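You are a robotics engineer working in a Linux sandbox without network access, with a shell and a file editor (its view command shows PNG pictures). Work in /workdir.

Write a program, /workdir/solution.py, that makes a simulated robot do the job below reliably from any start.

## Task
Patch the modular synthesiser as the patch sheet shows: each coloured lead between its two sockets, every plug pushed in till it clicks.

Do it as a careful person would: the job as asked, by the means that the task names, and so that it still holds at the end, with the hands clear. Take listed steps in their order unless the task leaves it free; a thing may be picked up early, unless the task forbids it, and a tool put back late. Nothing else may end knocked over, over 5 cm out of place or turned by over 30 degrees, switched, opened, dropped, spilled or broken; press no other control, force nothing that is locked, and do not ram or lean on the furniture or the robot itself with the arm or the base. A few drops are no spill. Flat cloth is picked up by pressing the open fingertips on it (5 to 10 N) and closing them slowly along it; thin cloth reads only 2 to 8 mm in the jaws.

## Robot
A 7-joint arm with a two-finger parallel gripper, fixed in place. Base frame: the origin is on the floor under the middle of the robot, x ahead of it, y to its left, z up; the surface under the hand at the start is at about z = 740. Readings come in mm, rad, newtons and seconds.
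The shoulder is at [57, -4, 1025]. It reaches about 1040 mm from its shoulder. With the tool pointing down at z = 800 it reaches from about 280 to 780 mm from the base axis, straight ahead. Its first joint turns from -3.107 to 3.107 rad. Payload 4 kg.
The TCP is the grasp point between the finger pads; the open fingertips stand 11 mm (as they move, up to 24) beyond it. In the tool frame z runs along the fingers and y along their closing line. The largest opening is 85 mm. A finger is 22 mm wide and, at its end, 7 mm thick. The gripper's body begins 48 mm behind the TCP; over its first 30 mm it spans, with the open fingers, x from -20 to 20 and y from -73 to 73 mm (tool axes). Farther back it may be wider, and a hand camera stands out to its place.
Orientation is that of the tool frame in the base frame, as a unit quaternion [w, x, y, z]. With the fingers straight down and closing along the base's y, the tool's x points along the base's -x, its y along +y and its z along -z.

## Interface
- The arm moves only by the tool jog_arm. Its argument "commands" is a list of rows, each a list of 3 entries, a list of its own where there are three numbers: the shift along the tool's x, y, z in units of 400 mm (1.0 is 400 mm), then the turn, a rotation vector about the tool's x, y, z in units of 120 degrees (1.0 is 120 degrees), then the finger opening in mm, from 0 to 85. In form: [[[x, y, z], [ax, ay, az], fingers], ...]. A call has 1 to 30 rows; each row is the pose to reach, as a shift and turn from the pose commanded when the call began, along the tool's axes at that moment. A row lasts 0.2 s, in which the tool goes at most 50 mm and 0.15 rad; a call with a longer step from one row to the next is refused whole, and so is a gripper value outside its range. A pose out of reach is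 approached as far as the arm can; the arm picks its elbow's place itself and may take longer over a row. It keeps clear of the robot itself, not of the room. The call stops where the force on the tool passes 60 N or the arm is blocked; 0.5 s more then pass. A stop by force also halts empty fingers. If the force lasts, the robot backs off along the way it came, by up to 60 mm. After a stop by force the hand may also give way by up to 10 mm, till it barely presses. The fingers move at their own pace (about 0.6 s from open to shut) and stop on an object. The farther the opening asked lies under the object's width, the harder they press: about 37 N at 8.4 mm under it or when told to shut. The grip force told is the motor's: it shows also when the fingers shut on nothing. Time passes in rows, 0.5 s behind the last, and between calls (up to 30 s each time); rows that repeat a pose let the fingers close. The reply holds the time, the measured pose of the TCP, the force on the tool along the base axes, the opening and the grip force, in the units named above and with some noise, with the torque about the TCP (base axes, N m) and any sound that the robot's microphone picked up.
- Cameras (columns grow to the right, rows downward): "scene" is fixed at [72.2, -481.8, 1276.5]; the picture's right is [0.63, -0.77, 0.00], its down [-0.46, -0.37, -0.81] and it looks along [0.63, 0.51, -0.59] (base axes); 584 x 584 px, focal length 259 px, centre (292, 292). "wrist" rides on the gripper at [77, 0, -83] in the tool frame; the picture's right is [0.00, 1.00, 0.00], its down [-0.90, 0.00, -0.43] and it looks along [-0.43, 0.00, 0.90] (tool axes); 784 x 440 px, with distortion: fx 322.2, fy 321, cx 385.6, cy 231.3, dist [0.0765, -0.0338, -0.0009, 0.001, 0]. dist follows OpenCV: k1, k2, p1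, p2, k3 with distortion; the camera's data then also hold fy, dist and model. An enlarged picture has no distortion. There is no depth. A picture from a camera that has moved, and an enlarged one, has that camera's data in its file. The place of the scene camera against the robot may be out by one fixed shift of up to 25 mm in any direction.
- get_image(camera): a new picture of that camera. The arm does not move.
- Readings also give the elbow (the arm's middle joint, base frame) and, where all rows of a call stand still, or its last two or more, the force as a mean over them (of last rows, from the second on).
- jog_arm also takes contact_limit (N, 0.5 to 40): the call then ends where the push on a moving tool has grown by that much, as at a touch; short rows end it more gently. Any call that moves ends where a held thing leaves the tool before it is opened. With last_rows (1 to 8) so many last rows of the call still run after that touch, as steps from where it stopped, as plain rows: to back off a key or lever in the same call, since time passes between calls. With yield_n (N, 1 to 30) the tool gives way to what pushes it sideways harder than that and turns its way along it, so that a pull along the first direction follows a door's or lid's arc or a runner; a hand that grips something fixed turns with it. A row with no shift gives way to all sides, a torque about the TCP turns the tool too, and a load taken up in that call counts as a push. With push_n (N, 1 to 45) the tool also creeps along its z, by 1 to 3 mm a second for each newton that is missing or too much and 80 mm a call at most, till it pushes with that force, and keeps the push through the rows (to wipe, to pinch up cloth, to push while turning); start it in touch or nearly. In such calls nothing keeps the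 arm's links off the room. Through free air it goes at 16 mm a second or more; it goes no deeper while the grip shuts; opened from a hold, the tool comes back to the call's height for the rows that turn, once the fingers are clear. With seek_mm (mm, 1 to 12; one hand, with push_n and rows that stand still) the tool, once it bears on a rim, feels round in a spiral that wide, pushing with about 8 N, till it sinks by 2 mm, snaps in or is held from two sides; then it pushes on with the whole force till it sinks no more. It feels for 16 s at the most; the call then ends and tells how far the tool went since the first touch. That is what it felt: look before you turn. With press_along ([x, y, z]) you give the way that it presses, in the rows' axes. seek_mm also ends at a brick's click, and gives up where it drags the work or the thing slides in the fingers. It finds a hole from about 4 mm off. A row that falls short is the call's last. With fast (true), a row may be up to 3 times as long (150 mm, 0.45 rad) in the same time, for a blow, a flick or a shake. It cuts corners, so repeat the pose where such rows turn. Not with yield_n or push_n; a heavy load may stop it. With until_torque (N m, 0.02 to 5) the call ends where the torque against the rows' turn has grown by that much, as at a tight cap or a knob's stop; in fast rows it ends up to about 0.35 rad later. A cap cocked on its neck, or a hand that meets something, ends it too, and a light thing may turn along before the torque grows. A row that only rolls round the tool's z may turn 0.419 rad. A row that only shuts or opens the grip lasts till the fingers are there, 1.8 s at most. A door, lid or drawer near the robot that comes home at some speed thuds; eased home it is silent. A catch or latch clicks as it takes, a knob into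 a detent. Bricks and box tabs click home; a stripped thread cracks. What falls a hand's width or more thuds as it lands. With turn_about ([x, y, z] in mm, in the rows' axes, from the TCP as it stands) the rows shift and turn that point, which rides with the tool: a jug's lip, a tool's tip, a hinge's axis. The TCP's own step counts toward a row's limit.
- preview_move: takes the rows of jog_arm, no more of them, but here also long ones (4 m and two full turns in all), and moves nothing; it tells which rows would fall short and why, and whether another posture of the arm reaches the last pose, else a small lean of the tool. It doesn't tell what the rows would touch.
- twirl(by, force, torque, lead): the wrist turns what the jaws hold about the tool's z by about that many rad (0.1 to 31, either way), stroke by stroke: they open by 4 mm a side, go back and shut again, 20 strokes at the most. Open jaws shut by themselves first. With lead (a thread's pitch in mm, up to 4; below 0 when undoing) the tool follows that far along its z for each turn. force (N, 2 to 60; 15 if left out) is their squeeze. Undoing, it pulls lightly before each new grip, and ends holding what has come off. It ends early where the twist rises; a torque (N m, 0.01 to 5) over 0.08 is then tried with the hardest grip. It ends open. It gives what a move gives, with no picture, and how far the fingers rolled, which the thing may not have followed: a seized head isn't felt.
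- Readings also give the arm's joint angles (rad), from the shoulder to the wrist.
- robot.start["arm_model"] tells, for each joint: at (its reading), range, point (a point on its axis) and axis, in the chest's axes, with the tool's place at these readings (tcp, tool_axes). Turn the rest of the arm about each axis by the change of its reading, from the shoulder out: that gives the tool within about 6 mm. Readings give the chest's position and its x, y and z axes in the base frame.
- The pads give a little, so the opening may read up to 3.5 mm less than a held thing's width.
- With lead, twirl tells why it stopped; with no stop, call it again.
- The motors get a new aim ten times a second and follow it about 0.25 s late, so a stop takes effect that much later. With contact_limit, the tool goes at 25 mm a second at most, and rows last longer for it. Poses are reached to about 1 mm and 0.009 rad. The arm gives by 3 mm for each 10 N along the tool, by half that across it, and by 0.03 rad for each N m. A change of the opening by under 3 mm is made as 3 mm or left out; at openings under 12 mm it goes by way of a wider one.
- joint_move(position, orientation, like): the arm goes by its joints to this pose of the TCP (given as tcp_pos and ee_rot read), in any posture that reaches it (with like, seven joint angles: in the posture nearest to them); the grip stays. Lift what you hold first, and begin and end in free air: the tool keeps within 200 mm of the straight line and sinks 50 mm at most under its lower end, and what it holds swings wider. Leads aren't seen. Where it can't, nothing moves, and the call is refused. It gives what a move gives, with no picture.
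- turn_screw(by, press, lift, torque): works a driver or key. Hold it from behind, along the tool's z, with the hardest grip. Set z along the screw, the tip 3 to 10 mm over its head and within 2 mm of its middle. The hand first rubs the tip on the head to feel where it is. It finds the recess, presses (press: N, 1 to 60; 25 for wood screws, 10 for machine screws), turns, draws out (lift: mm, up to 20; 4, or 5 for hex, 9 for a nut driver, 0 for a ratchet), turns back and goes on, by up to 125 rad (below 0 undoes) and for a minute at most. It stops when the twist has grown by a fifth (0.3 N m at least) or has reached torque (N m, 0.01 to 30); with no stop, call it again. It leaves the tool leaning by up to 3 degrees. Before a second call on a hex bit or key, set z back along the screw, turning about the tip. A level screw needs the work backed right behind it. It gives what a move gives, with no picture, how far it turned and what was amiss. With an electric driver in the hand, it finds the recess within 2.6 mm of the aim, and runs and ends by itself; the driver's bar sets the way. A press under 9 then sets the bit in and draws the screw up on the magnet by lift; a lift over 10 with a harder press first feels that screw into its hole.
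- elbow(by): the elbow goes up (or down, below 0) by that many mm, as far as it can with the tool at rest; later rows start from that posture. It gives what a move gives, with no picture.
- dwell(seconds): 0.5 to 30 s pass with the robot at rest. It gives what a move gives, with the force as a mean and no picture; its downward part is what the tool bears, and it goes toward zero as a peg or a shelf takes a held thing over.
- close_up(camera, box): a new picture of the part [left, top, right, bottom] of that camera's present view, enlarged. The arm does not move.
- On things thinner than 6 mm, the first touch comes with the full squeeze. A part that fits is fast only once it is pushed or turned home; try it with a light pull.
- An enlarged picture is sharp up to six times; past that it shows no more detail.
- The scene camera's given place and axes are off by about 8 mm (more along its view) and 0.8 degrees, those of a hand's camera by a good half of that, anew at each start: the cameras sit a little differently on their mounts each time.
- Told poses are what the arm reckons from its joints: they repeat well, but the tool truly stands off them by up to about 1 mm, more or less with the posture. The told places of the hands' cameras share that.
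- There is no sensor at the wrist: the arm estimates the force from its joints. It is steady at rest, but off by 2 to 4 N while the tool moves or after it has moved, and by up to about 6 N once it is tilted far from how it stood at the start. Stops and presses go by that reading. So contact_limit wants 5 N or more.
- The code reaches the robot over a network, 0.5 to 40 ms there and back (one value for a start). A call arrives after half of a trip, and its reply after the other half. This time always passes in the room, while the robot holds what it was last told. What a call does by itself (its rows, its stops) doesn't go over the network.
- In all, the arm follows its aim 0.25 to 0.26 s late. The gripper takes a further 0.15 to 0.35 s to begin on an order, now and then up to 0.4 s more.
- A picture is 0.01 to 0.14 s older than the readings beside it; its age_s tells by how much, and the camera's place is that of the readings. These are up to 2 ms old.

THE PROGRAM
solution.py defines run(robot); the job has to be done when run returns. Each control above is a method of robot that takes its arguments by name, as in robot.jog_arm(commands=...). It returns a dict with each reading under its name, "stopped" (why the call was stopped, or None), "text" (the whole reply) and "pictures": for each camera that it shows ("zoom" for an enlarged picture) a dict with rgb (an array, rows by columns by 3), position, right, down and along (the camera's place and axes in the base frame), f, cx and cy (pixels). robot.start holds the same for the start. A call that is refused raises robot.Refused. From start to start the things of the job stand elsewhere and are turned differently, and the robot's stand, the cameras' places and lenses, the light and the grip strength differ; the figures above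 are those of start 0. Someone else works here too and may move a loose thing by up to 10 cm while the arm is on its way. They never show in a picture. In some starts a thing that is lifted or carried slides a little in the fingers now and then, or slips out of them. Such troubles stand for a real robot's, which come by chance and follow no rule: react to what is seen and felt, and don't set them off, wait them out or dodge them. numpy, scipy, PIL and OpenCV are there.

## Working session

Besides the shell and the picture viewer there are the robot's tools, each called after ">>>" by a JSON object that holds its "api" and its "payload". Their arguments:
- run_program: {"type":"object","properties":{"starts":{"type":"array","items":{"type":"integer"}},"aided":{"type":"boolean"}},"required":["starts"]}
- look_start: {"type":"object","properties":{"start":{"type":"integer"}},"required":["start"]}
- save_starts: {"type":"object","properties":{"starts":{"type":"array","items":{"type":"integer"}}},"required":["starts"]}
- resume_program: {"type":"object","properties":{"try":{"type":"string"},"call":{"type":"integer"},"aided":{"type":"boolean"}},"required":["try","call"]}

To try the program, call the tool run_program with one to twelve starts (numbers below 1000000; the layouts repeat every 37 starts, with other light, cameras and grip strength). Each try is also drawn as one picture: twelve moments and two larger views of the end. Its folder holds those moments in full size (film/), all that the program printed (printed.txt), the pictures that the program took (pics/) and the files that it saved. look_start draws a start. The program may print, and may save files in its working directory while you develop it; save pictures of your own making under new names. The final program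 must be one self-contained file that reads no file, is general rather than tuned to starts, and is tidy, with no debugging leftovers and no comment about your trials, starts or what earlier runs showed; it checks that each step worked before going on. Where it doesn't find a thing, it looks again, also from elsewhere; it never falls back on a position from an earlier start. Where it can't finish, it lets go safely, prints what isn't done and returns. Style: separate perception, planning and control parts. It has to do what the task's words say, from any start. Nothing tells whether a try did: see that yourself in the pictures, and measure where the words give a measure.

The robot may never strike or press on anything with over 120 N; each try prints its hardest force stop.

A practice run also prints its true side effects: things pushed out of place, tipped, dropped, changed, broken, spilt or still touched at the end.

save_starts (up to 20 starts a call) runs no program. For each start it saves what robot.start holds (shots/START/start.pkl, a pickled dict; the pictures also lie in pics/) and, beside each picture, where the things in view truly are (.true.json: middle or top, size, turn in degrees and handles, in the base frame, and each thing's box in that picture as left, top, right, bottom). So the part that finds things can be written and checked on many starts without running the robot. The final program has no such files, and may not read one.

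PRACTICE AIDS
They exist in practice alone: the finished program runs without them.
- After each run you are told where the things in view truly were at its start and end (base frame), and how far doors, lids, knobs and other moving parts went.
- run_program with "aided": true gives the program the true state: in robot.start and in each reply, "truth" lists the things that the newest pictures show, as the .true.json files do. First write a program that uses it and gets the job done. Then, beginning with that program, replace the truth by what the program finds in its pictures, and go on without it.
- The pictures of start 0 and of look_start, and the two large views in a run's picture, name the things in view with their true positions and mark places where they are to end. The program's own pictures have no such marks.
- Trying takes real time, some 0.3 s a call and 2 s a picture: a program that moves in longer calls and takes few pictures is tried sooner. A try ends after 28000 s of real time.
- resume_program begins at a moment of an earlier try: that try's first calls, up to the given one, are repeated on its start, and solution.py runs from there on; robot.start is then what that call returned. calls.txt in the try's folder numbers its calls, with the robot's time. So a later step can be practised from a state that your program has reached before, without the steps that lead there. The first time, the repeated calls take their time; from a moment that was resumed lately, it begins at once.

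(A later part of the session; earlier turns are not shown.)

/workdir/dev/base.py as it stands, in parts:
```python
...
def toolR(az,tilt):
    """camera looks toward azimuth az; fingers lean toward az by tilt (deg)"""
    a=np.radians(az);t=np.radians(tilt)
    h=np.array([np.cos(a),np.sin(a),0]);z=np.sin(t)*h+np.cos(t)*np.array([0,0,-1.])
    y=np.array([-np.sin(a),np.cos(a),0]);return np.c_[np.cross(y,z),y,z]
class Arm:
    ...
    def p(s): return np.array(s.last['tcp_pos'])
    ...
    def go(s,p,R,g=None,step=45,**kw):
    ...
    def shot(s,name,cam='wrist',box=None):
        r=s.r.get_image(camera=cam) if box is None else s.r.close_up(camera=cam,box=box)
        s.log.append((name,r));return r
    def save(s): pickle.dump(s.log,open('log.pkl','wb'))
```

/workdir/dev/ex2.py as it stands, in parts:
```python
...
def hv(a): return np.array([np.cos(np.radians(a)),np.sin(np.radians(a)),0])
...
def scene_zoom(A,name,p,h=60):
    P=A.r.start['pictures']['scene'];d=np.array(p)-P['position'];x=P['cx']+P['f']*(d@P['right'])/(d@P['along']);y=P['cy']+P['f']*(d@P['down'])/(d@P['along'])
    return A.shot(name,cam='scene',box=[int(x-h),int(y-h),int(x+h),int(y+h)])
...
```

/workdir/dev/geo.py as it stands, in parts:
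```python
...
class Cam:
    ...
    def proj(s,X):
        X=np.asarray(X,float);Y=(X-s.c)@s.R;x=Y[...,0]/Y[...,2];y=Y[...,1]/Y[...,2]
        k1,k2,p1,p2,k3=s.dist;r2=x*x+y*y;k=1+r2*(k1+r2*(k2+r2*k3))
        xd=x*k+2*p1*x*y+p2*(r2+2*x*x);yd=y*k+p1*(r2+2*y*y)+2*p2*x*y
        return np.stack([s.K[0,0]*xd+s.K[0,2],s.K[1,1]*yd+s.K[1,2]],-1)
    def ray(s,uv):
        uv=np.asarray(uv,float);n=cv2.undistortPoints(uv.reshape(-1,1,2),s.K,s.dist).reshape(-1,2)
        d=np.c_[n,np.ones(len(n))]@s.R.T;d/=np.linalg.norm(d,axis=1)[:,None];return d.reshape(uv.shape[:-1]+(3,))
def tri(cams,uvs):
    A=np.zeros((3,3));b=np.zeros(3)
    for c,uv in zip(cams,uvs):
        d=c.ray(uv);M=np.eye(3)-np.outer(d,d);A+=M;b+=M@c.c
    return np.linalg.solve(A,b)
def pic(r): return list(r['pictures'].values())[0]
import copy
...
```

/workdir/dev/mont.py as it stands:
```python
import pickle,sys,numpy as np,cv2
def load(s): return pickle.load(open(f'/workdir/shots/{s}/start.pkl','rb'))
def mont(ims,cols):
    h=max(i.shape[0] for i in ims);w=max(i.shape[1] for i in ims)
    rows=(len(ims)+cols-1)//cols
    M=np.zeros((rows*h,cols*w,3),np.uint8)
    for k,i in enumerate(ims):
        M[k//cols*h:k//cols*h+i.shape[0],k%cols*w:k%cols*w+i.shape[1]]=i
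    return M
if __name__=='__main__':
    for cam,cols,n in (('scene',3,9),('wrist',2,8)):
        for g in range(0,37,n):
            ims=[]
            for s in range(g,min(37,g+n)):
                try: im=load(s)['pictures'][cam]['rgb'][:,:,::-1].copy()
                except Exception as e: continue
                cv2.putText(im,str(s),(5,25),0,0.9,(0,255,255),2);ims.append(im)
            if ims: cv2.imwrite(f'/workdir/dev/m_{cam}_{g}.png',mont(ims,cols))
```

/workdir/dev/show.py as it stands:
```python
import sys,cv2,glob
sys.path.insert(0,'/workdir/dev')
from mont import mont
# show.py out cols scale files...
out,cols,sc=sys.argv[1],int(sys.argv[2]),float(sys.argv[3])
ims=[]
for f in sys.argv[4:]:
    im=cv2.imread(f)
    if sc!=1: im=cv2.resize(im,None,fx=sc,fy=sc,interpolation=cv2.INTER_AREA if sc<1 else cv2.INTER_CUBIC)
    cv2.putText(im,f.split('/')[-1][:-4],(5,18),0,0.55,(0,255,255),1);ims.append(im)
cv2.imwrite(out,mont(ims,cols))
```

View /workdir/dev/o.png

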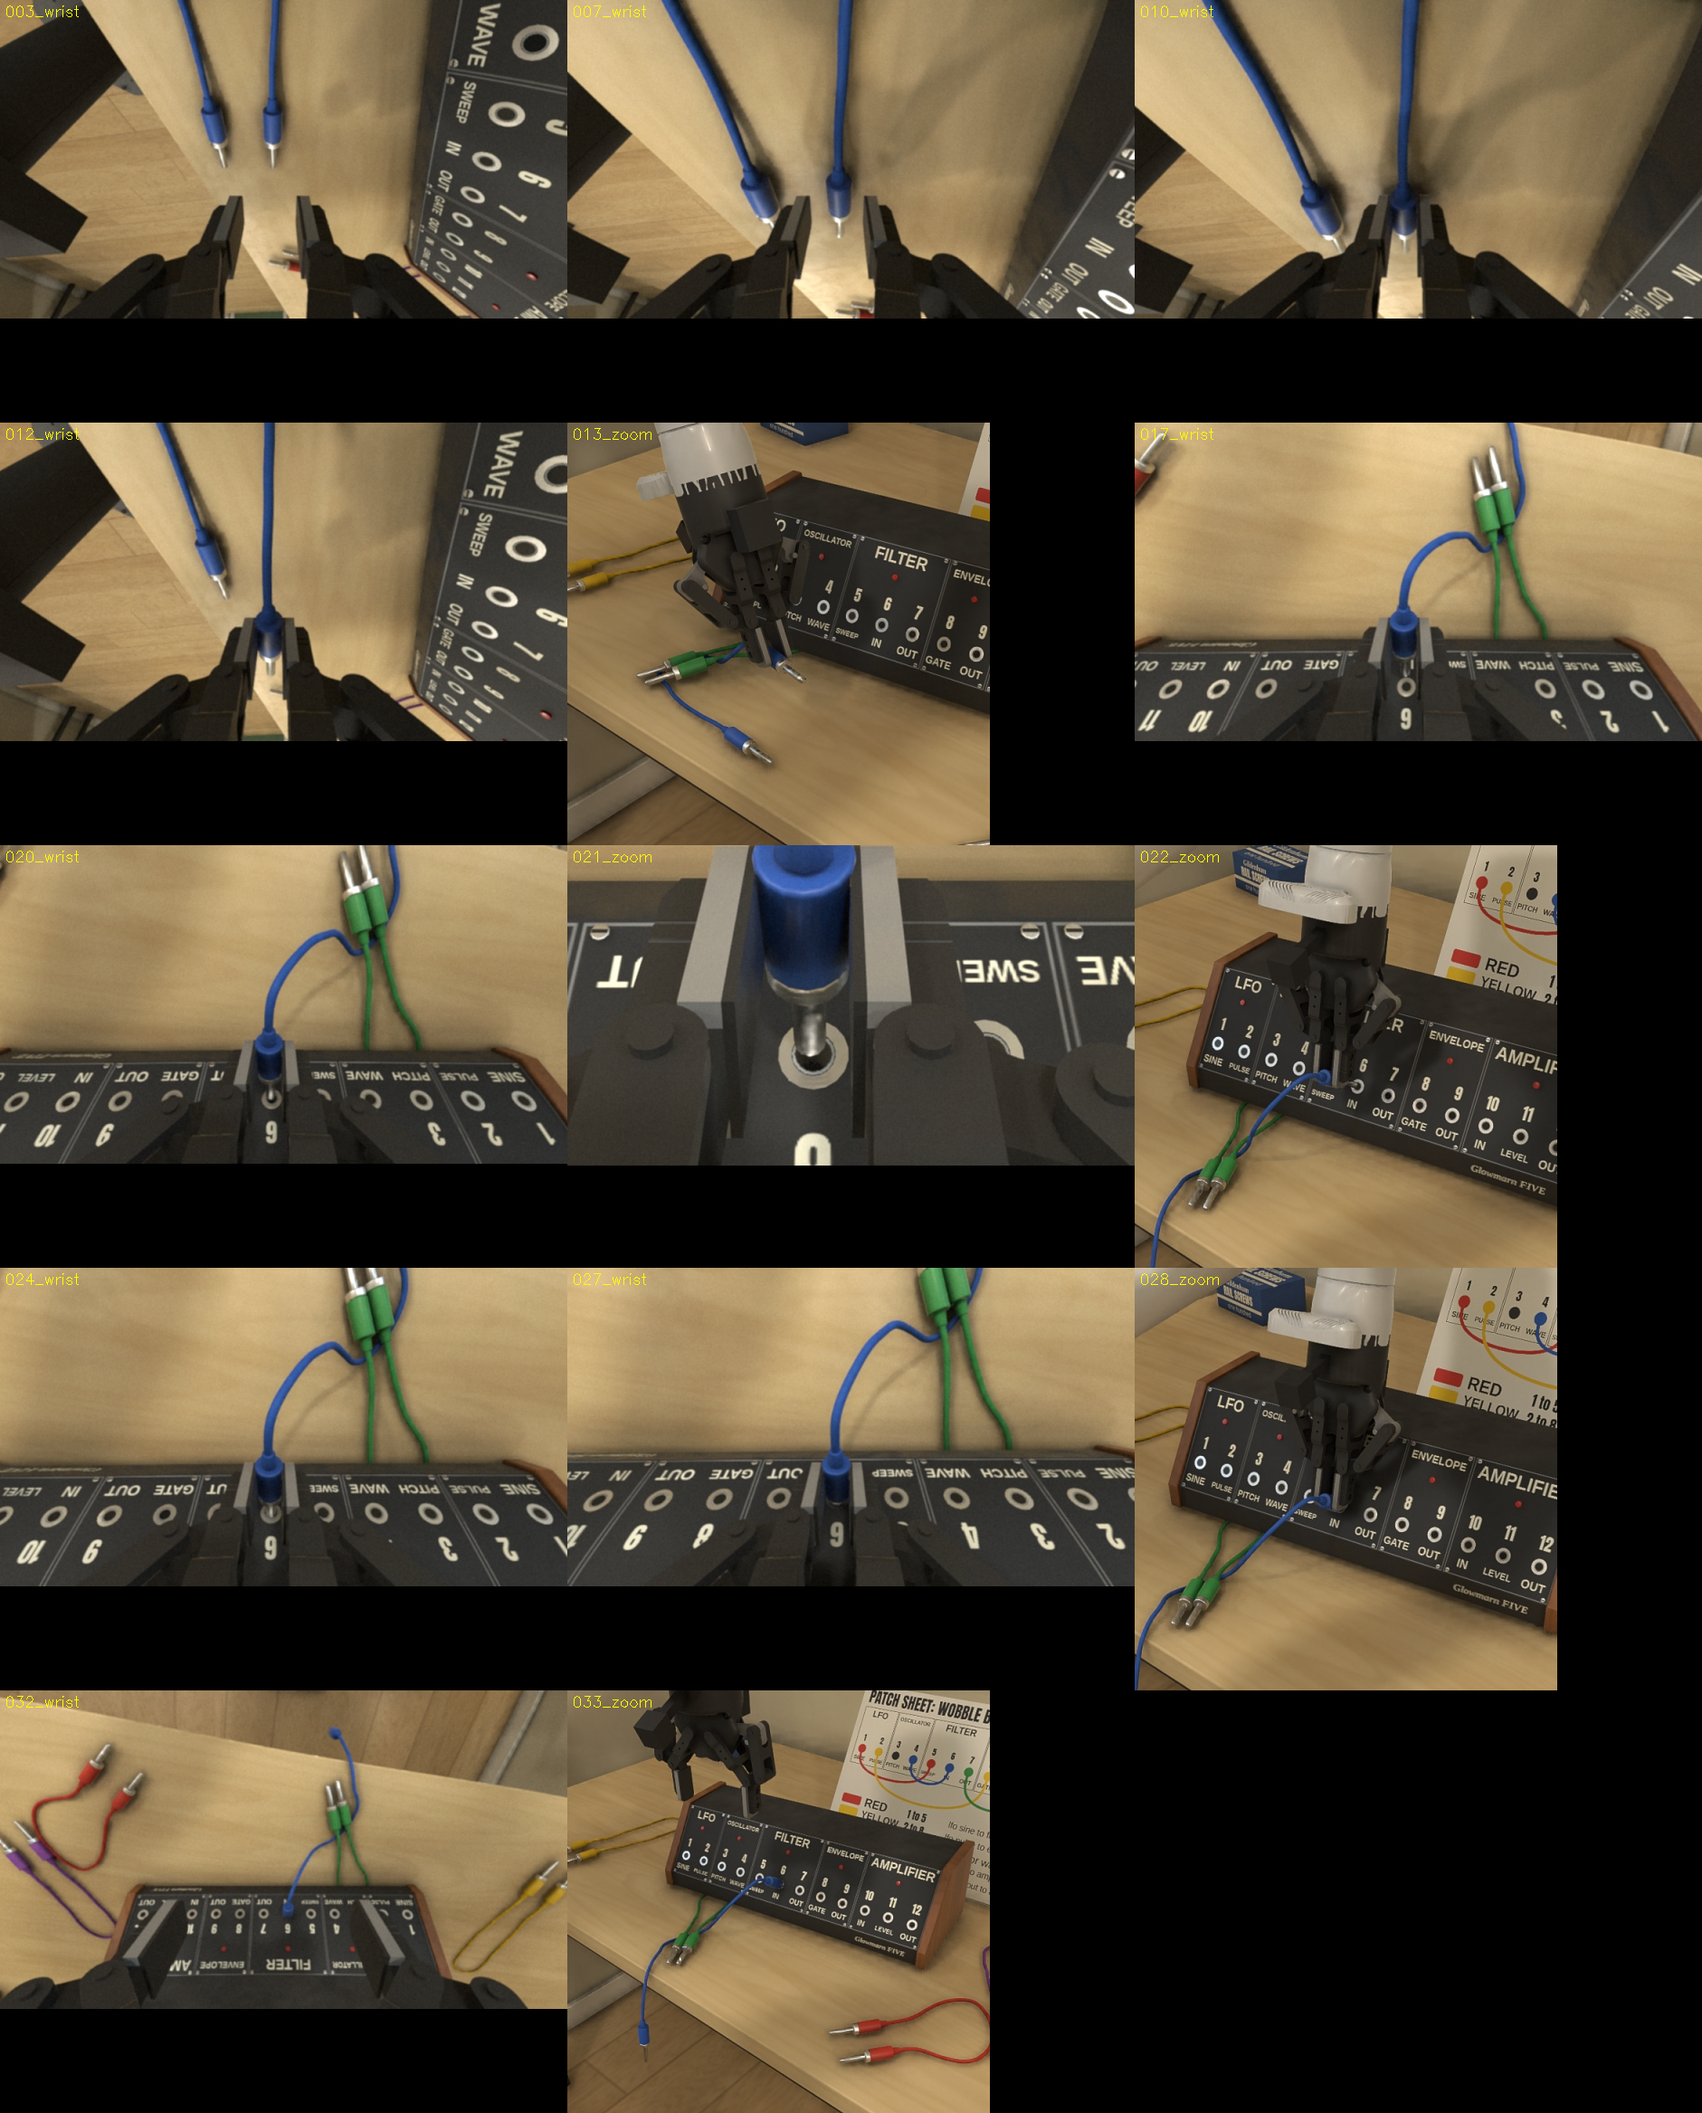

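```bash
cd /workdir; sed -n 1,8p dev/ex2.py | grep -v "^def run" > dev/exlib.py; sed -i '/A=Arm(robot)/d' dev/exlib.py; cat > dev/ex3.py <<'E'
import time
def run(robot):
    A=Arm(robot);t0=time.time()
    o=np.array([659.35,27.39,797.0]);az=9.28;u=hv(az-90);v=hv(az);d=v*np.cos(np.radians(35))-Z*np.sin(np.radians(35))
    truth=robot.start['truth'];th=20
    t=[t for t in truth if t['name']=='red synthesiser plug'][0]
    ya=t['yaw']-90;a=hv(ya);G=np.array(t['centre'])-13*a;G[2]=747.3
    R=toolR(ya,th);zg=(741+23.5*np.cos(np.radians(th))+11*np.sin(np.radians(th))-747.3)/np.cos(np.radians(th))
    P=G-R[:,2]*zg
    def look(tag):
        r=scene_zoom(A,tag,[560,-130,930],100);print(tag,A.last['t'],A.last['ft_force'],[(t['name'][:3],t['centre'],t.get('yaw'),t.get('tilt')) for t in r['truth'] if t['name'][:3] in('red','pur') and 'plug' in t['name']])
    A.go(P+Z*200,toolR(ya/2,0),g=30)
    A.go(P+Z*80,R,g=30);A.go(P+Z*12,R,g=30);A.go(P+Z*12,R,g=30);A.go(P,R,contact_limit=8);A.go(A.p,A.R,g=0)
    for h in (100,200,300,420):
        A.go(P+Z*h,R,step=20);look('up%d'%h)
    A.shot('hang')
    B=P+Z*420+hv(ya)*-80
    def hold(B,yaw): return B+hv(yaw)*80
    for y in (ya+45,ya+90,ya+135,ya+180,az): A.go(hold(B,y),toolR(y,th),step=10)
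    look('turned');A.shot('hang')
    B=np.array([520,-170,B[2]]);A.go(hold(B,az),toolR(az,th),step=10);look('over')
    S=o+u*(5-6.5)*36;R2=toolR(az,th-35)
    T=lambda gap:S-d*(gap+30+20)-R2[:,2]*zg
    p0=A.p-Z*40;A.go(p0,A.R,step=10);look('down');p1=T(25);R1=A.R
    for f in (0.15,0.3,0.5,0.75,1):
        s=np.sin(f*np.pi/2);c=np.cos(f*np.pi/2)
        A.go([*(p0[:2]+(p1-p0)[:2]*s),p1[2]+(p0-p1)[2]*(c+1-f)/2],toolR(az,th-35*f),step=12);look('lay%.2f'%f)
    print(time.time()-t0)
    A.save()
E
cat dev/base.py dev/exlib.py dev/ex3.py > solution.py
```

```text
(no output)
```

>>> {"api": "run_program", "payload": {"starts": [0], "aided": true}}

```text
start 0: the program ran to its end; ended at 35 s after 36 calls; force stops 0; side effects: synth red a is still touched; picture: runs/006_start0/film.png
truly, at the start (base frame, mm): red synthesiser lead middle [598.0, -284.0, 743.0]; red synthesiser plug middle [524.0, -198.0, 747.0], turned -127.0 degrees; red synthesiser plug middle [496.0, -235.0, 747.0], turned -127.0 degrees; yellow synthesiser lead middle [696.0, 436.0, 743.0]; yellow synthesiser plug middle [569.0, 484.0, 747.0], turned -101.0 degrees; yellow synthesiser plug middle [561.0, 439.0, 747.0], turned -101.0 degrees; blue synthesiser lead middle [522.0, 169.0, 743.0]; blue synthesiser plug middle [478.0, 57.0, 747.0], turned -10.0 degrees; blue synthesiser plug middle [523.0, 48.0, 747.0], turned -10.0 degrees; green synthesiser lead middle [626.0, 171.0, 743.0]; green synthesiser plug middle [519.0, 227.0, 747.0], turned -106.0 degrees; green synthesiser plug middle [506.0, 183.0, 747.0], turned -107.0 degrees; purple synthesiser lead middle [736.0, -297.0, 743.0]; purple synthesiser plug middle [623.0, -338.0, 747.0], turned -59.0 degrees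; purple synthesiser plug middle [646.0, -378.0, 747.0], turned -59.0 degrees; modular synthesiser middle [720.0, 38.0, 804.0], turned -81.0 degrees
truly, at the end (base frame, mm): red synthesiser lead middle [490.0, 15.0, 806.0]; red synthesiser plug middle [601.0, 73.0, 833.0], turned 99.0 degrees; red synthesiser plug middle [527.0, -107.0, 748.0], turned -172.0 degrees; yellow synthesiser lead middle [696.0, 436.0, 743.0]; yellow synthesiser plug middle [569.0, 484.0, 747.0], turned -101.0 degrees; yellow synthesiser plug middle [561.0, 439.0, 747.0], turned -101.0 degrees; blue synthesiser lead middle [522.0, 169.0, 743.0]; blue synthesiser plug middle [478.0, 57.0, 747.0], turned -10.0 degrees; blue synthesiser plug middle [523.0, 48.0, 747.0], turned -10.0 degrees; green synthesiser lead middle [626.0, 171.0, 743.0]; green synthesiser plug middle [519.0, 227.0, 747.0], turned -106.0 degrees; green synthesiser plug middle [506.0, 183.0, 747.0], turned -107.0 degrees; purple synthesiser lead middle [736.0, -297.0, 743.0]; purple synthesiser plug middle [623.0, -338.0, 747.0], turned -59.0 degrees; purple synthesiser plug middle [646.0, -378.0, 747.0], turned -59.0 degrees; modular synthesiser middle [720.0, 38.0, 804.0], turned -81.0 degrees
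up100 12.2 [2.1, 0.0, -2.7] [('red', [524.0, -196.0, 847.0], -127.0, 90), ('red', [493.0, -237.0, 748.0], -124.0, 85), ('pur', [623.0, -338.0, 747.0], -59.0, 90), ('pur', [646.0, -378.0, 747.0], -59.0, 90)]
up200 13.9 [0.1, -0.3, -3.2] [('red', [524.0, -197.0, 948.0], -127.0, 90), ('red', [491.0, -240.0, 748.0], -17.0, 81), ('pur', [623.0, -338.0, 747.0], -59.0, 90), ('pur', [646.0, -378.0, 747.0], -59.0, 90)]
up300 15.6 [1.1, -2.1, -2.4] [('red', [523.0, -198.0, 1040.0], -127.0, 90), ('red', [495.0, -242.0, 764.0], 35.0, 52), ('pur', [623.0, -338.0, 747.0], -59.0, 90), ('pur', [646.0, -378.0, 747.0], -59.0, 90)]
up420 16.3 [0.3, -0.4, -1.8] [('red', [523.0, -197.0, 1044.0], -127.0, 90), ('red', [494.0, -241.0, 764.0], 34.0, 51), ('pur', [623.0, -338.0, 747.0], -59.0, 90), ('pur', [646.0, -378.0, 747.0], -59.0, 90)]
turned 19.9 [1.6, 0.4, -1.4] [('red', [526.0, -204.0, 1052.0], -125.0, 88), ('red', [509.0, -247.0, 766.0], 38.0, 47), ('pur', [623.0, -338.0, 747.0], -59.0, 90), ('pur', [646.0, -378.0, 747.0], -59.0, 90)]
over 23.8 [-0.4, -1.1, -2.0] [('red', [619.0, -153.0, 1167.0], 100.0, 91), ('red', [541.0, -156.0, 824.0], -81.0, 5), ('pur', [623.0, -338.0, 747.0], -59.0, 90), ('pur', [646.0, -378.0, 747.0], -59.0, 90)]
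down 25.1 [0.2, -0.9, -1.5] [('red', [620.0, -153.0, 1128.0], 100.0, 91), ('red', [515.0, -162.0, 786.0], -79.0, 4), ('pur', [623.0, -338.0, 747.0], -59.0, 90), ('pur', [646.0, -378.0, 747.0], -59.0, 90)]
lay0.15 26.7 [0.3, 0.0, -1.2] [('red', [616.0, -100.0, 1100.0], 100.0, 85), ('red', [539.0, -139.0, 775.0], -85.0, 18), ('pur', [623.0, -338.0, 747.0], -59.0, 90), ('pur', [646.0, -378.0, 747.0], -59.0, 90)]
lay0.30 28.6 [0.2, -0.9, -0.8] [('red', [614.0, -50.0, 1065.0], 100.0, 80), ('red', [533.0, -127.0, 768.0], -103.0, 43), ('pur', [623.0, -338.0, 747.0], -59.0, 90), ('pur', [646.0, -378.0, 747.0], -59.0, 90)]
lay0.50 30.5 [-0.2, 1.0, 0.1] [('red', [610.0, 7.0, 1008.0], 100.0, 73), ('red', [532.0, -114.0, 754.0], -148.0, 71), ('pur', [623.0, -338.0, 747.0], -59.0, 90), ('pur', [646.0, -378.0, 747.0], -59.0, 90)]
lay0.75 32.8 [1.0, 0.4, -0.4] [('red', [606.0, 57.0, 924.0], 100.0, 64), ('red', [531.0, -110.0, 748.0], -165.0, 81), ('pur', [623.0, -338.0, 747.0], -59.0, 90), ('pur', [646.0, -378.0, 747.0], -59.0, 90)]
lay1.00 34.9 [1.4, 0.1, -1.0] [('red', [601.0, 73.0, 833.0], 99.0, 55), ('red', [527.0, -107.0, 748.0], -172.0, 87), ('pur', [623.0, -338.0, 747.0], -59.0, 90), ('pur', [646.0, -378.0, 747.0], -59.0, 90)]
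65.43599915504456
```

```bash
cd /workdir; R=$(ls -d runs/* | tail -1); python3 dev/show.py dev/o.png 4 0.75 $(ls $R/pics/*zoom.png)
```

```text
(no output)
```

View /workdir/dev/o.png

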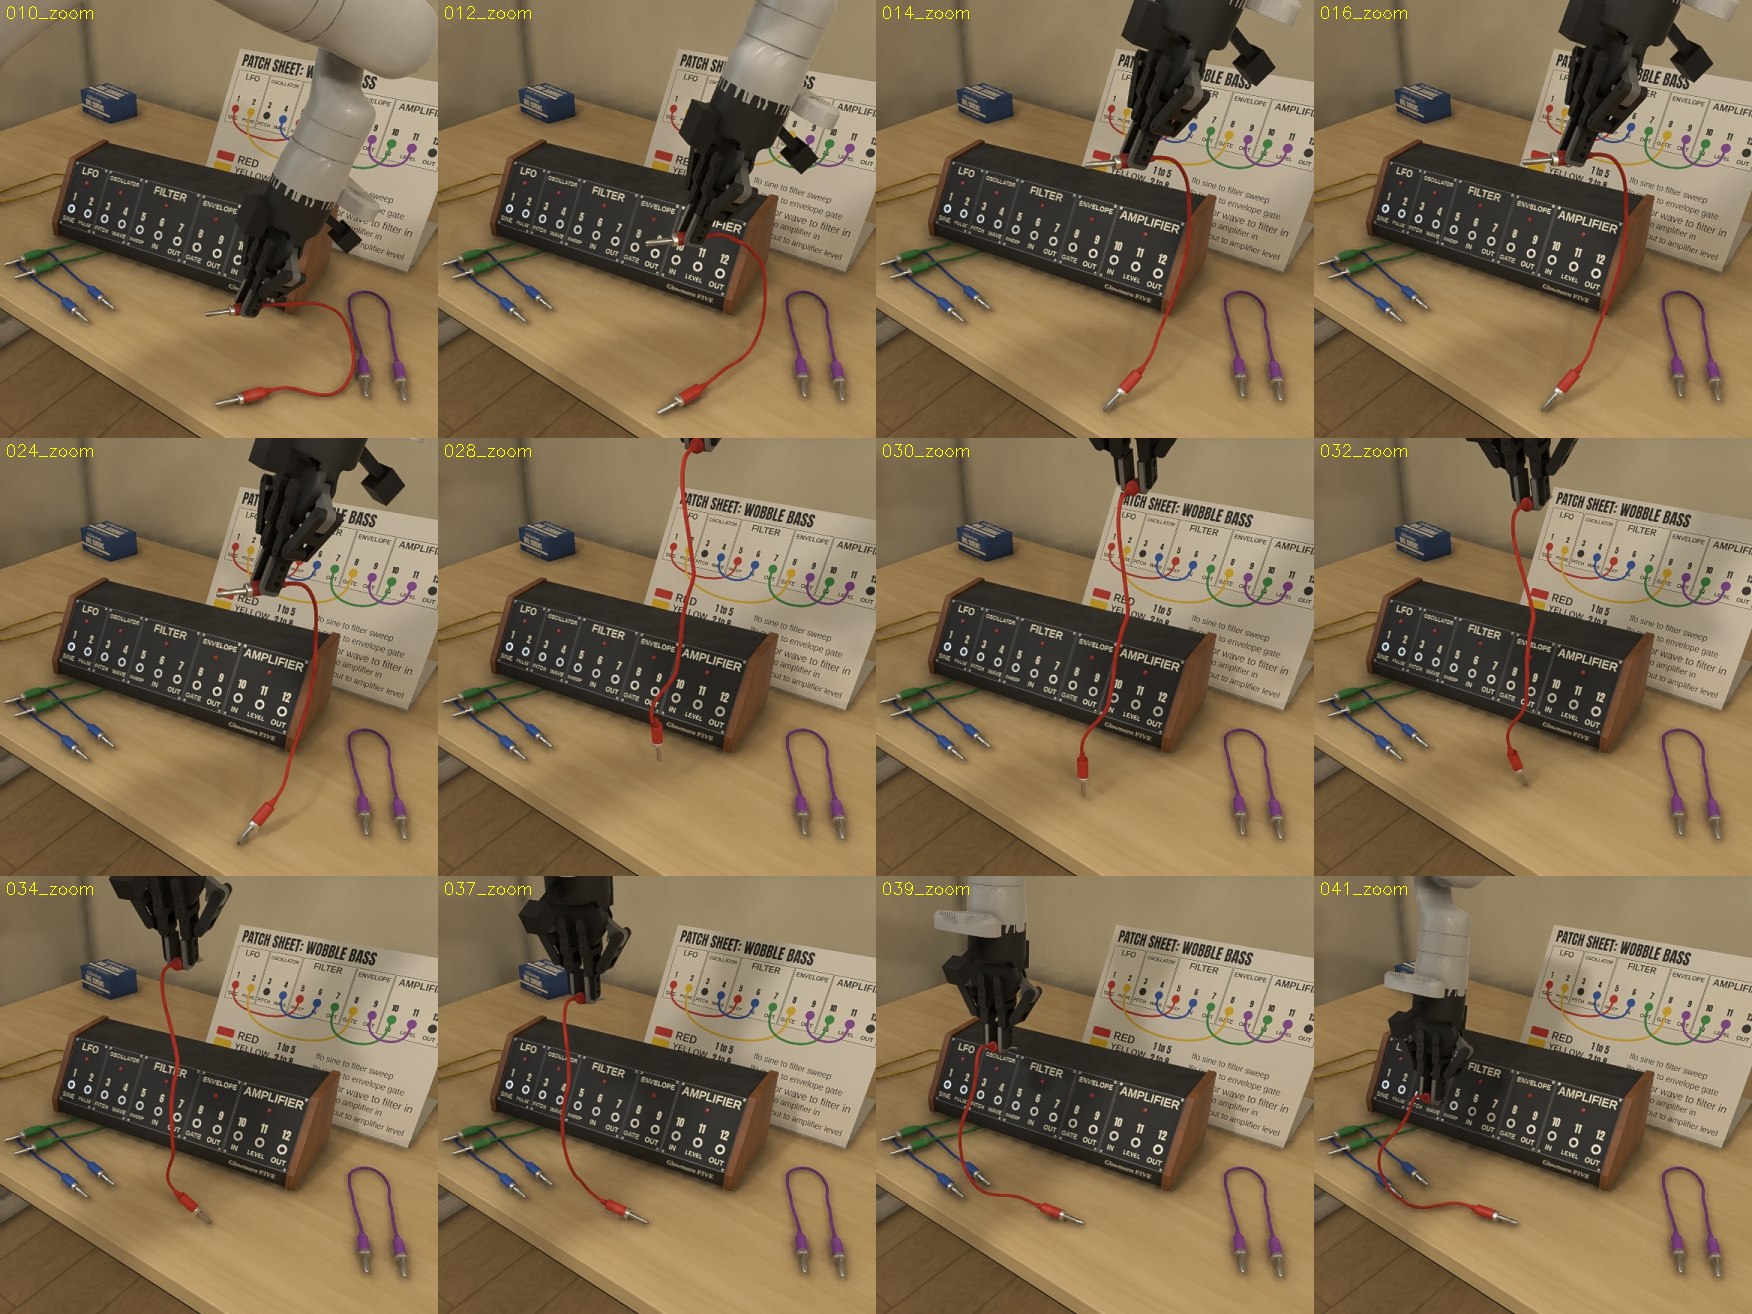

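```bash
cd /workdir/dev; cat > t.py <<'E'
from geo import *
import json
import matplotlib
E
python3 t.py; pip list 2>/dev/null | head -40; cat > t.py <<'E'
from geo import *
import json
cols=['red','yellow','blue','green','purple']
def things(s):
    T={}
    for c in ('scene','wrist'):
        for t in json.load(open(f'../shots/{s}/pics/000_{c}.true.json'))['things']: T[(t['name'],tuple(t['centre']))]=t
    return list(T.values())
img=np.full((900,1500,3),255,np.uint8)
BGR=dict(red=(0,0,255),yellow=(0,200,220),blue=(255,80,0),green=(0,160,0),purple=(200,0,160))
for s in range(37):
    T=things(s);pl=[t for t in T if 'plug' in t['name']]
    out=[]
    for c in cols:
        q=[t for t in pl if t['name'].startswith(c)]
        out.append(c[0]+':'+','.join('%d/%d'%(np.hypot(t['centre'][0]-60,t['centre'][1]),(t['yaw']-90-np.degrees(np.arctan2(t['centre'][1],t['centre'][0]-60))+265)%360-265)+('' if t['centre'][2]==747 and t['tilt']==90 else '!%d,%d'%(t['centre'][2],t['tilt'])) for t in q))
    print(s,' '.join(out))
    sy=[t for t in T if t['name'].startswith('mod')]
    if not sy: continue
    sy=sy[0];u=np.array([np.cos(np.radians(sy['yaw'])),np.sin(np.radians(sy['yaw']))]);v=np.array([-u[1],u[0]]);o=np.array(sy['centre'][:2])-61.6*v
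    P=lambda p:(int(750+(np.array(p[:2])-o)@u*1.1),int(200-(np.array(p[:2])-o)@v*1.1))
    cv2.circle(img,P([60,0]),4,(0,0,0),-1)
    for t in T:
        c=BGR.get(t['name'].split()[0])
        if 'plug' in t['name']:
            a=np.array([np.cos(np.radians(t['yaw']-90)),np.sin(np.radians(t['yaw']-90))]);m=np.array(t['centre'][:2])
            cv2.line(img,P(m+37*a),P(m-27*a),c,1);cv2.line(img,P(m+7*a),P(m-27*a),c,4)
        elif 'lead' in t['name']: cv2.circle(img,P((np.array(t['corners'][1])+t['corners'][2])/2),3,c,1)
cv2.rectangle(img,(750-253,200-160),(750+253,200+24),(0,0,0),1)
cv2.imwrite('o.png',img)
E
python3 t.py
```

```text
0 r:504/-193,495/-188 y:702/-234,666/-232 b:421/-107,465/-105 g:512/-222,482/-219 p:656/-118,697/-116
1 r:441/-207,422/-202 y:745/-263,700/-262 b:421/-135,454/-131 g:548/-205,531/-200 p:661/-167,672/-163
2 r:505/-155,526/-150 y:694/-237,676/-243 b:446/-140,477/-135 g:611/-214,588/-206 p:647/-108,691/-107
3 r:535/-183,534/-179 y:686/-244,645/-243 b:430/-116,472/-113 g:492/-211,470/-206 p:674/-176,678/-172
4 r:501/-164,515/-159 y:713/-217,687/-214 b:419/-85,465/-85 g:558/-207,538/-203 p:692/-98!748,87,644/-148
5 r:347/-127,384/-123 y:681/-250,638/-250 b:313/-91,359/-91 g:637/-221!747,89,608/-215 p:436/-122,476/-119
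6 r:396/-164,410/-157 y: b:356/-97,402/-96 g:565/-227 p:565/-114,606/-112
7 r:455/-165,469/-160 y:781/-249,738/-247 b:433/-76,477/-77 g:626/-219,598/-216 p:682/-171,690/-167
8 r:482/-136,515/-133 y:673/-206,654/-202 b:341/-119,382/-117 g:606/-221,576/-218 p:556/-168,568/-164
9 r:607/-145,634/-142 y:651/-238,612/-235 b:410/-84,456/-85 g:629/-207,610/-201 p:665/-107,709/-106
10 r:568/-121,608/-119 y:581/-225,550/-222 b:376/-61,418/-64 g:417/-173,425/-167 p:600/-168,610/-163
11 r:432/-189,452/-186 y:708/-261,663/-260 b:317/-140,349/-134 g:523/-216,497/-212 p:444/-142,461/-134
12 r:525/-180,526/-175 y:725/-226,692/-224 b:485/-71,529/-73 g:743/-218,716/-215 p:548/-168,560/-163
13 r:423/-127,461/-124 y:529/-250,487/-248 b:274/-79,319/-81 g:355/-231,320/-225 p:566/-124,604/-122
14 r:354/-169,365/-162 y:750/-250,707/-248 b:374/-90,419/-89 g:690/-248,648/-246 p:561/-118,601/-116
15 r:519/-169!747,88,537/-159!747,89 y:591/-237 b:384/-60,424/-63 g:495/-240,457/-237 p:557/-110,595/-106
16 r:376/-191,370/-184 y:723/-247,682/-245 b:384/-79,429/-80 g:589/-256,544/-254 p:539/-122,578/-120
17 r:460/-138,492/-134 y:639/-219,612/-216 b:362/-105,406/-103 g:661/-207,641/-203 p:611/-165,623/-161
18 r:334/-129,370/-125 y:506/-199 b:288/-47,323/-52 g:365/-250,322/-248 p:496/-110,539/-108
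19 r:497/-141,527/-137 y:577/-221,548/-217 b:379/-106,423/-104 g:501/-202,485/-197 p:625/-168,635/-164
20 r:291/-173,300/-165 y:699/92,653/92 b:282/-78,327/-80 g:446/-247,404/-244 p:476/-173,484/-168
21 r:386/-164,401/-158 y:564/-212,541/-208 b:342/-109,387/-107 g:418/-246,376/-243 p:540/-135,573/-132
22 r:380/-149,405/-143 y:580/-206,561/-202 b:450/-43!748,90,483/-47 g:468/-216,442/-211 p:564/-151,586/-148
23 r:494/-161,510/-156 y:618/-254,574/-253 b:435/-101,481/-100 g:455/-191,448/-185 p:691/-171,700/-167
24 r:386/-136,420/-132 y:639/-264,594/-263 b:219/-55,258/-61 g:592/-243,551/-240 p:494/-163,510/-158
25 r:432/-151,455/-146 y:592/-248,549/-246 b:275/-103,320/-101 g:402/-223,372/-218 p:521/-144,549/-140
26 r:598/-186,595/-182 y:669/-212 b:509/-70,551/-71 g:459/-210,438/-204 p:693/-155,713/-152
27 r:433/-187,429/-181 y: b:359/-115,400/-112 g:458/-241,417/-238 p:639/-145,667/-142
28 r:393/-117,434/-115 y:631/-217,604/-214 b:373/-91,418/-91 g:432/-251,388/-249 p:565/-140,595/-136
29 r:335/-119,376/-115 y:547/-217,520/-213 b:308/-60,348/-64 g:412/-243,372/-240 p:489/-113,531/-111
30 r:429/-136,464/-132!747,88 y:572/-245,531/-243 b:286/-43,320/-49 g:359/-214,335/-207 p:373/-128,410/-124
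31 r:351/-163,366/-157 y:564/-217,537/-213 b:275/-94,320/-93 g:360/-196,350/-189 p:521/-163,536/-158
32 r:532/-166,545/-161 y:733/-260,688/-259 b:356/-96,401/-96 g:642/-227,608/-224 p:445/-178,448/-172
33 r:382/-130,417/-126 y:616/-236,580/-234 b:227/-72,272/-75 g:518/-252,475/-251 p:461/-101,506/-100
34 r:535/-163,550/-158 y: b:397/-82,442/-83 g:581/-237 p:504/-180,506/-175
35 r:346/-161,363/-154 y:562/-235,525/-232 b:251/-69,295/-72 g:378/-223,349/-218 p:538/-114,581/-112
36 r:488/-169,498/-164 y:674/-248,632/-247 b:430/-77,475/-78 g:465/-175,472/-169 p:707/-175,712/-171Traceback (most recent call last):
  File "/workdir/dev/t.py", line 3, in <module>
    import matplotlib
ModuleNotFoundError: No module named 'matplotlib'
```

View /workdir/dev/o.png

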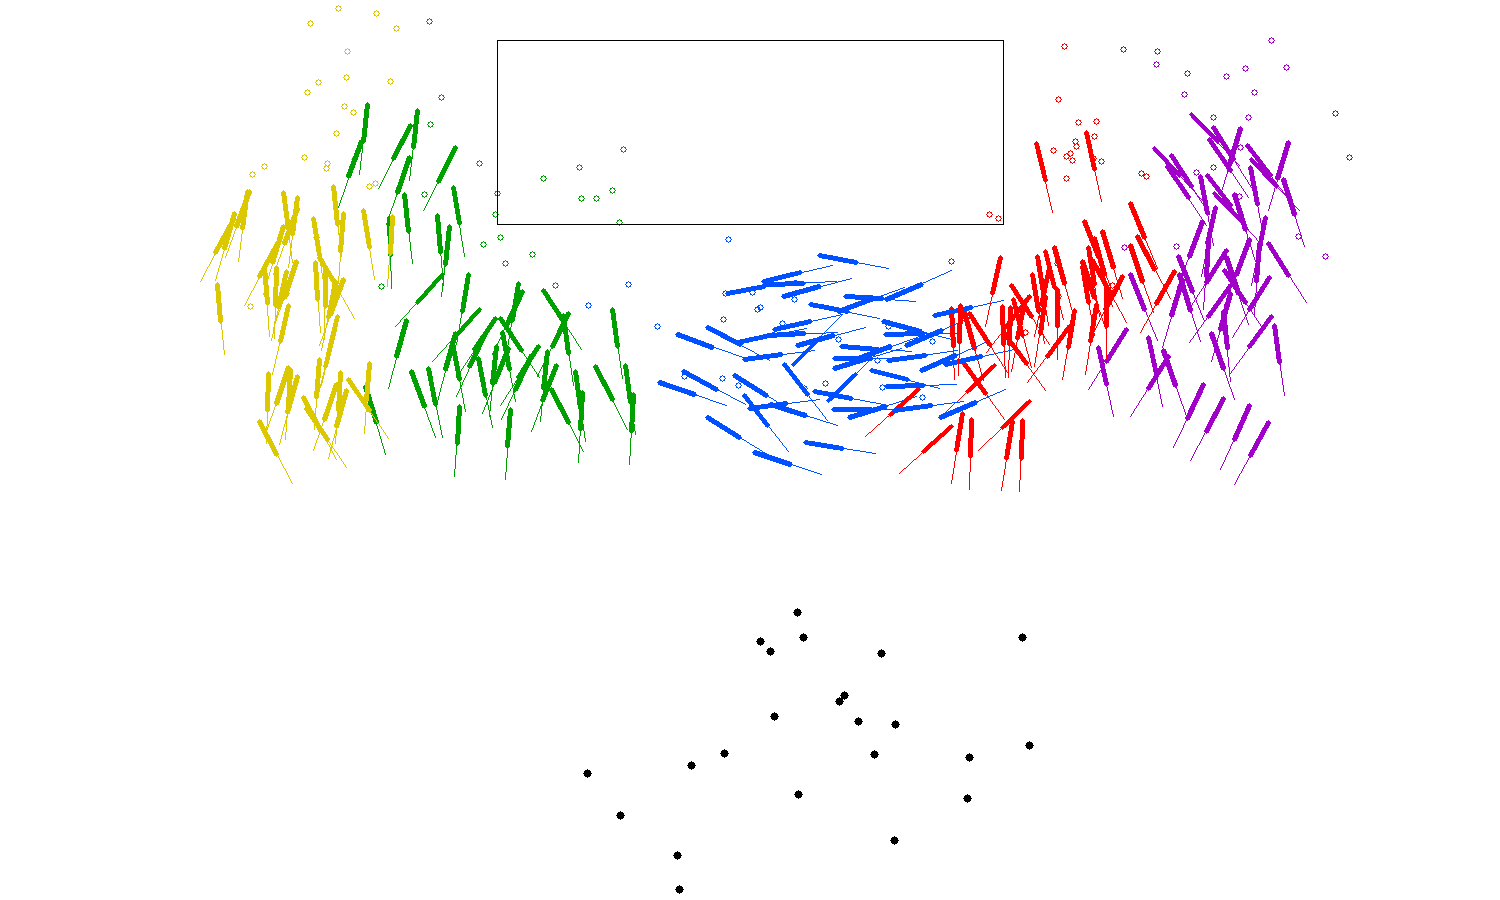

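```bash
cd /workdir/dev; cat > kin.py <<'E'
from geo import *
import re
class Kin:
    def __init__(s,st):
        m=st['arm_model'];A=np.array(st['chest axes']).T;c=np.array(st['chest position'])
        s.at=np.array(m['at']);s.lim=np.array(m['range']);s.pt=np.array(m['point'])@A.T+c;s.ax=np.array(m['axis'])@A.T;s.ax/=np.linalg.norm(s.ax,axis=1)[:,None]
        s.p=A@m['tcp']+c;U,_,V=np.linalg.svd(A@np.array(m['tool_axes']).T);s.R=U@V
    def fk(s,q):
        R=np.eye(3);t=np.zeros(3);P=[];W=[]
        for i in range(7):
            P.append(R@s.pt[i]+t);W.append(R@s.ax[i])
            Ri=cv2.Rodrigues(s.ax[i]*(q[i]-s.at[i]))[0];t=t+R@(s.pt[i]-Ri@s.pt[i]);R=R@Ri
        p=R@s.p+t;P=np.array(P);W=np.array(W)
        return p,R@s.R,np.vstack([np.cross(W,p-P).T/1000,W.T]),P
def logs(path):
    t=open(path).read();out=[]
    for m in re.finditer(r'tcp_pos: (\[.*?\]).*?joint angles: (\[.*?\])',t,re.S): out.append((np.array(eval(m[1])),np.array(eval(m[2]))))
    return out
E
cat > t.py <<'E'
from kin import *
np.set_printoptions(suppress=True,precision=2,linewidth=150)
st=pickle.load(open('../shots/0/start.pkl','rb'));K=Kin(st)
for run in ('004','005'):
    L=[(0,np.array(st['joint angles']))]+logs(f'../runs/{run}_start0/printed.txt')
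    for (p0,q0),(p1,q1) in zip(L,L[1:]):
        pa,Ra,_,_=K.fk(q0);pb,Rb,_,_=K.fk(q1);q=q0.copy();rv=Rot.from_matrix(Ra.T@Rb).as_rotvec()
        if np.linalg.norm(pb-pa)<10 and np.linalg.norm(rv)<.05: continue
        for f in np.linspace(0,1,60):
            p,R,J,_=K.fk(q);e=np.r_[(pa+(pb-pa)*f-p)/1000,Rot.from_matrix(Ra@Rot.from_rotvec(rv*f).as_matrix()@R.T).as_rotvec()]
            q=q+np.linalg.pinv(J)@e
        print(np.linalg.norm(pb-p1).round(1),q1,q-q1)
E
python3 t.py
```

```text
0.0 [-1.16  0.49 -1.51  1.99  0.71  0.86  2.63] [-0.    0.   -0.    0.    0.01  0.   -0.01]
0.2 [-0.26  0.56 -0.91  2.01  1.15  0.63  1.9 ] [-0.01  0.01 -0.02 -0.    0.01  0.01 -0.01]
0.4 [-0.73  0.61 -1.03  2.02  1.09  0.56  2.31] [ 0.01 -0.01  0.02  0.   -0.02 -0.01  0.01]
0.8 [-1.09  0.81 -1.16  1.84  0.99  0.67  2.81] [-0.  0. -0. -0.  0.  0. -0.]
0.3 [-1.14  1.39 -1.86  1.62  1.41  1.44  3.06] [-0.03 -0.41  0.54 -0.   -0.5  -0.51  0.26]
0.9 [ 0.23  0.72 -0.82  1.48  0.91  1.28  1.26] [-0.17  0.31 -0.6  -0.01  0.41  0.4  -0.2 ]
0.4 [-0.06  1.13 -0.98  0.34  0.86  2.06  3.04] [-0. -0.  0.  0. -0. -0. -0.]
0.4 [-1.06  0.5  -1.43  1.9   0.89  0.67  2.52] [-0.  0. -0.  0.  0.  0. -0.]
0.3 [-1.64  0.77 -1.86  1.6   0.74  1.74  2.98] [-0.05 -0.12  0.12 -0.   -0.1  -0.1   0.13]
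0.3 [-1.69  0.61 -1.69  1.61  0.61  1.62  2.45] [-0. -0.  0. -0. -0. -0.  0.]
0.5 [-1.72  0.42 -1.45  1.61  0.41  1.49  1.82] [-0.  0. -0. -0.  0.  0. -0.]
0.3 [-1.64  0.28 -1.2   1.61  0.26  1.44  1.21] [-0.01  0.01 -0.02 -0.    0.01  0.   -0.01]
0.7 [ 0.1   0.78 -0.44  1.53  0.66  1.22  0.6 ] [-0.05  0.02 -0.09 -0.    0.06  0.03 -0.04]
0.6 [ 0.13  0.89 -0.39  1.57  0.72  1.08  0.52] [-0.    0.   -0.01 -0.    0.    0.   -0.  ]
0.5 [ 0.13  0.91 -0.38  1.58  0.72  1.06  0.52] [-0.  0. -0. -0.  0.  0. -0.]
0.3 [ 0.11  0.8  -0.42  1.54  0.66  1.2   0.59] [-0.    0.   -0.01 -0.    0.    0.   -0.  ]
0.6 [-0.38  0.81 -0.84  1.54  0.66  1.09  1.72] [ 0.   -0.    0.01  0.   -0.01 -0.    0.01]
0.2 [-0.3   1.09 -0.98  1.09  0.77  1.57  2.76] [-0.    0.   -0.01 -0.    0.01  0.   -0.  ]
0.8 [-0.27  1.12 -0.96  1.02  0.78  1.57  2.79] [-0.  0. -0. -0.  0.  0. -0.]
0.8 [-0.25  1.15 -0.95  0.97  0.79  1.58  2.8 ] [-0.  0. -0. -0.  0.  0. -0.]
0.6 [-0.16  1.23 -0.91  0.76  0.79  1.69  2.87] [-0.    0.   -0.01 -0.    0.01  0.   -0.  ]
0.4 [-0.08  1.22 -0.89  0.52  0.79  1.86  2.96] [-0.    0.   -0.01 -0.    0.01  0.   -0.  ]
0.3 [ 0.03  0.69 -0.25  1.68  0.1   1.17 -0.24] [-0.51  0.65 -1.34 -0.02  0.89  0.57  5.38]
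0.3 [ 0.04  0.81 -0.23  1.72  0.12  1.02 -0.24] [-0.  0. -0. -0.  0.  0. -0.]
0.6 [ 0.05  0.83 -0.22  1.72  0.13  0.98 -0.25] [ 0. -0.  0.  0. -0. -0.  0.]
0.4 [ 0.03  0.7  -0.24  1.69  0.1   1.15 -0.24] [-0.  0. -0. -0.  0.  0. -0.]
0.8 [-0.23  0.65 -0.68  1.73  0.5   0.94  1.03] [ 0.   -0.    0.01  0.   -0.01 -0.    0.  ]
0.4 [-0.19  1.08 -0.99  1.1   0.74  1.54  2.65] [-0.    0.01 -0.01 -0.    0.01  0.01 -0.01]
0.6 [-0.17  1.12 -0.99  1.03  0.77  1.56  2.66] [ 0.   -0.01  0.02  0.   -0.01 -0.01  0.01]
1.3 [-0.14  1.15 -0.98  0.98  0.78  1.57  2.68] [-0.  0. -0. -0.  0.  0. -0.]
0.2 [-0.09  1.22 -0.94  0.81  0.79  1.62  2.76] [-0.    0.   -0.01 -0.    0.01  0.   -0.  ]
0.4 [-0.03  1.19 -0.94  0.64  0.77  1.76  2.83] [-0.    0.   -0.01 -0.    0.01  0.   -0.  ]
```

```bash
cd /workdir/dev; cat > t.py <<'E'
from geo import *
import json
cols=['red','yellow','blue','green','purple']
BGR=dict(red=(0,0,255),yellow=(0,200,220),blue=(255,80,0),green=(0,160,0),purple=(200,0,160))
img=np.full((800,1600,3),255,np.uint8)
def lc(p): p=np.log(np.asarray(p,float)+8);return np.stack([p[...,0]-p[...,1],p[...,2]-p[...,1]],-1)
def put(v,off,c,r=1):
    for w in np.atleast_2d(v): cv2.circle(img,(int(off+300+w[0]*220),int(350-w[1]*220)),r,c,-1)
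for s in range(37):
    d=pickle.load(open(f'../shots/{s}/start.pkl','rb'));c=Cam(d['pictures']['wrist']);im=cv2.GaussianBlur(c.rgb,(0,0),0.7)
    T=json.load(open(f'../shots/{s}/pics/000_wrist.true.json'))['things']
    tab=[];S=[]
    for t in T:
        if 'plug' not in t['name']: continue
        a=np.array([np.cos(np.radians(t['yaw']-90)),np.sin(np.radians(t['yaw']-90)),0]);uv=c.proj(np.array(t['centre'])-13*a).round().astype(int)
        if not(25<uv[0]<760 and 25<uv[1]<280): continue
        P=im[uv[1]-22:uv[1]+23,uv[0]-22:uv[0]+23].reshape(-1,3);m=np.median(P,0)
        if m.mean()<60: continue
        tab.append(P);Q=im[uv[1]-10:uv[1]+11,uv[0]-10:uv[0]+11].reshape(-1,3);n=t['name'].split()[0]
        dv=dict(red=(1,0),yellow=(0,-1),blue=(-.5,1),green=(-1,0),purple=(.7,1))[n]
        k=np.argsort(-(lc(Q)@dv))[:60];S.append((n,lc(Q[k[::12]])))
    if not tab: continue
    tab=np.vstack(tab);m=np.median(lc(tab),0)
    put(m,0,(0,0,0),3)
    for n,v in S: put(v,0,BGR[n],2);put(v-m,800,BGR[n],2)
    put(lc(tab[::150])-m,800,(120,120,120))
    pad=np.median(im[345:365,520:532].reshape(-1,3),0)
for off in (0,800):
    for g in np.arange(-1,2.1,.5): cv2.line(img,(int(off+300+g*220),0),(int(off+300+g*220),800),(200,200,200) if g else (0,0,0));
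    for g in np.arange(-2,2.1,.5): cv2.line(img,(off,int(350-g*220)),(off+780,int(350-g*220)),(200,200,200) if g else (0,0,0))
cv2.imwrite('o.png',img)
L=pickle.load(open('../runs/004_start0/log.pkl','rb'))
for k,r in L:
    im=pic(r)['rgb'];l=lc(im).reshape(-1,2);m=(im.reshape(-1,3).mean(1)>110)&(l[:,1]<-.25)&(l[:,1]>-.7)
    if 's' not in k: print(k,np.median(l[m],0).round(2),np.median(im.reshape(-1,3)[m],0),end='; ')
d=pickle.load(open(f'../shots/1/start.pkl','rb'));c=Cam(d['pictures']['wrist']);c2=Cam(d['pictures']['scene'])
print('pole',tri([c,c2],[(243,132),(293,227)]),[c.c+c.ray(uv)*(870-c.c[2])/c.ray(uv)[2] for uv in ((243,132),(12,108),(278,108),(285,268))])
E
python3 t.py
```

```text
a [ 0.16 -0.36] [183. 154. 105.]; az [ 0.16 -0.36] [183. 156. 105.]; v0 [ 0.16 -0.36] [191. 161. 110.]; z0 [ 0.15 -0.35] [185. 157. 108.]; v1 [ 0.16 -0.36] [186. 157. 107.]; z1 [ 0.15 -0.35] [192. 165. 114.]; v2 [ 0.16 -0.36] [197. 167. 113.]; z2 [ 0.16 -0.36] [207. 177. 122.]; v3 [ 0.16 -0.36] [207. 175. 119.]; z3 [ 0.16 -0.36] [212. 180. 123.]; v4 [ 0.17 -0.35] [162. 136.  93.]; z4 [ 0.15 -0.35] [184. 156. 107.]; v5 [ 0.16 -0.35] [188. 160. 111.]; z5 [ 0.15 -0.34] [185. 159. 110.]; v6 [ 0.17 -0.37] [176. 147. 100.]; z6 [ 0.17 -0.38] [174. 146.  97.]; w0 [ 0.17 -0.36] [172. 144.  99.]; w1 [ 0.17 -0.35] [203. 171. 119.]; w2 [ 0.17 -0.36] [198. 165. 113.]; w3 [ 0.18 -0.36] [193. 160. 111.]; pole [-57.97374701 169.02013673 745.61151776] [array([-77.6961014 , 228.11408728, 870.        ]), array([-98.05156441,  11.22557545, 870.        ]), array([-100.81937814,  266.72952702,  870.        ]), array([ 84.9972915 , 247.91880182, 870.        ])]
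```

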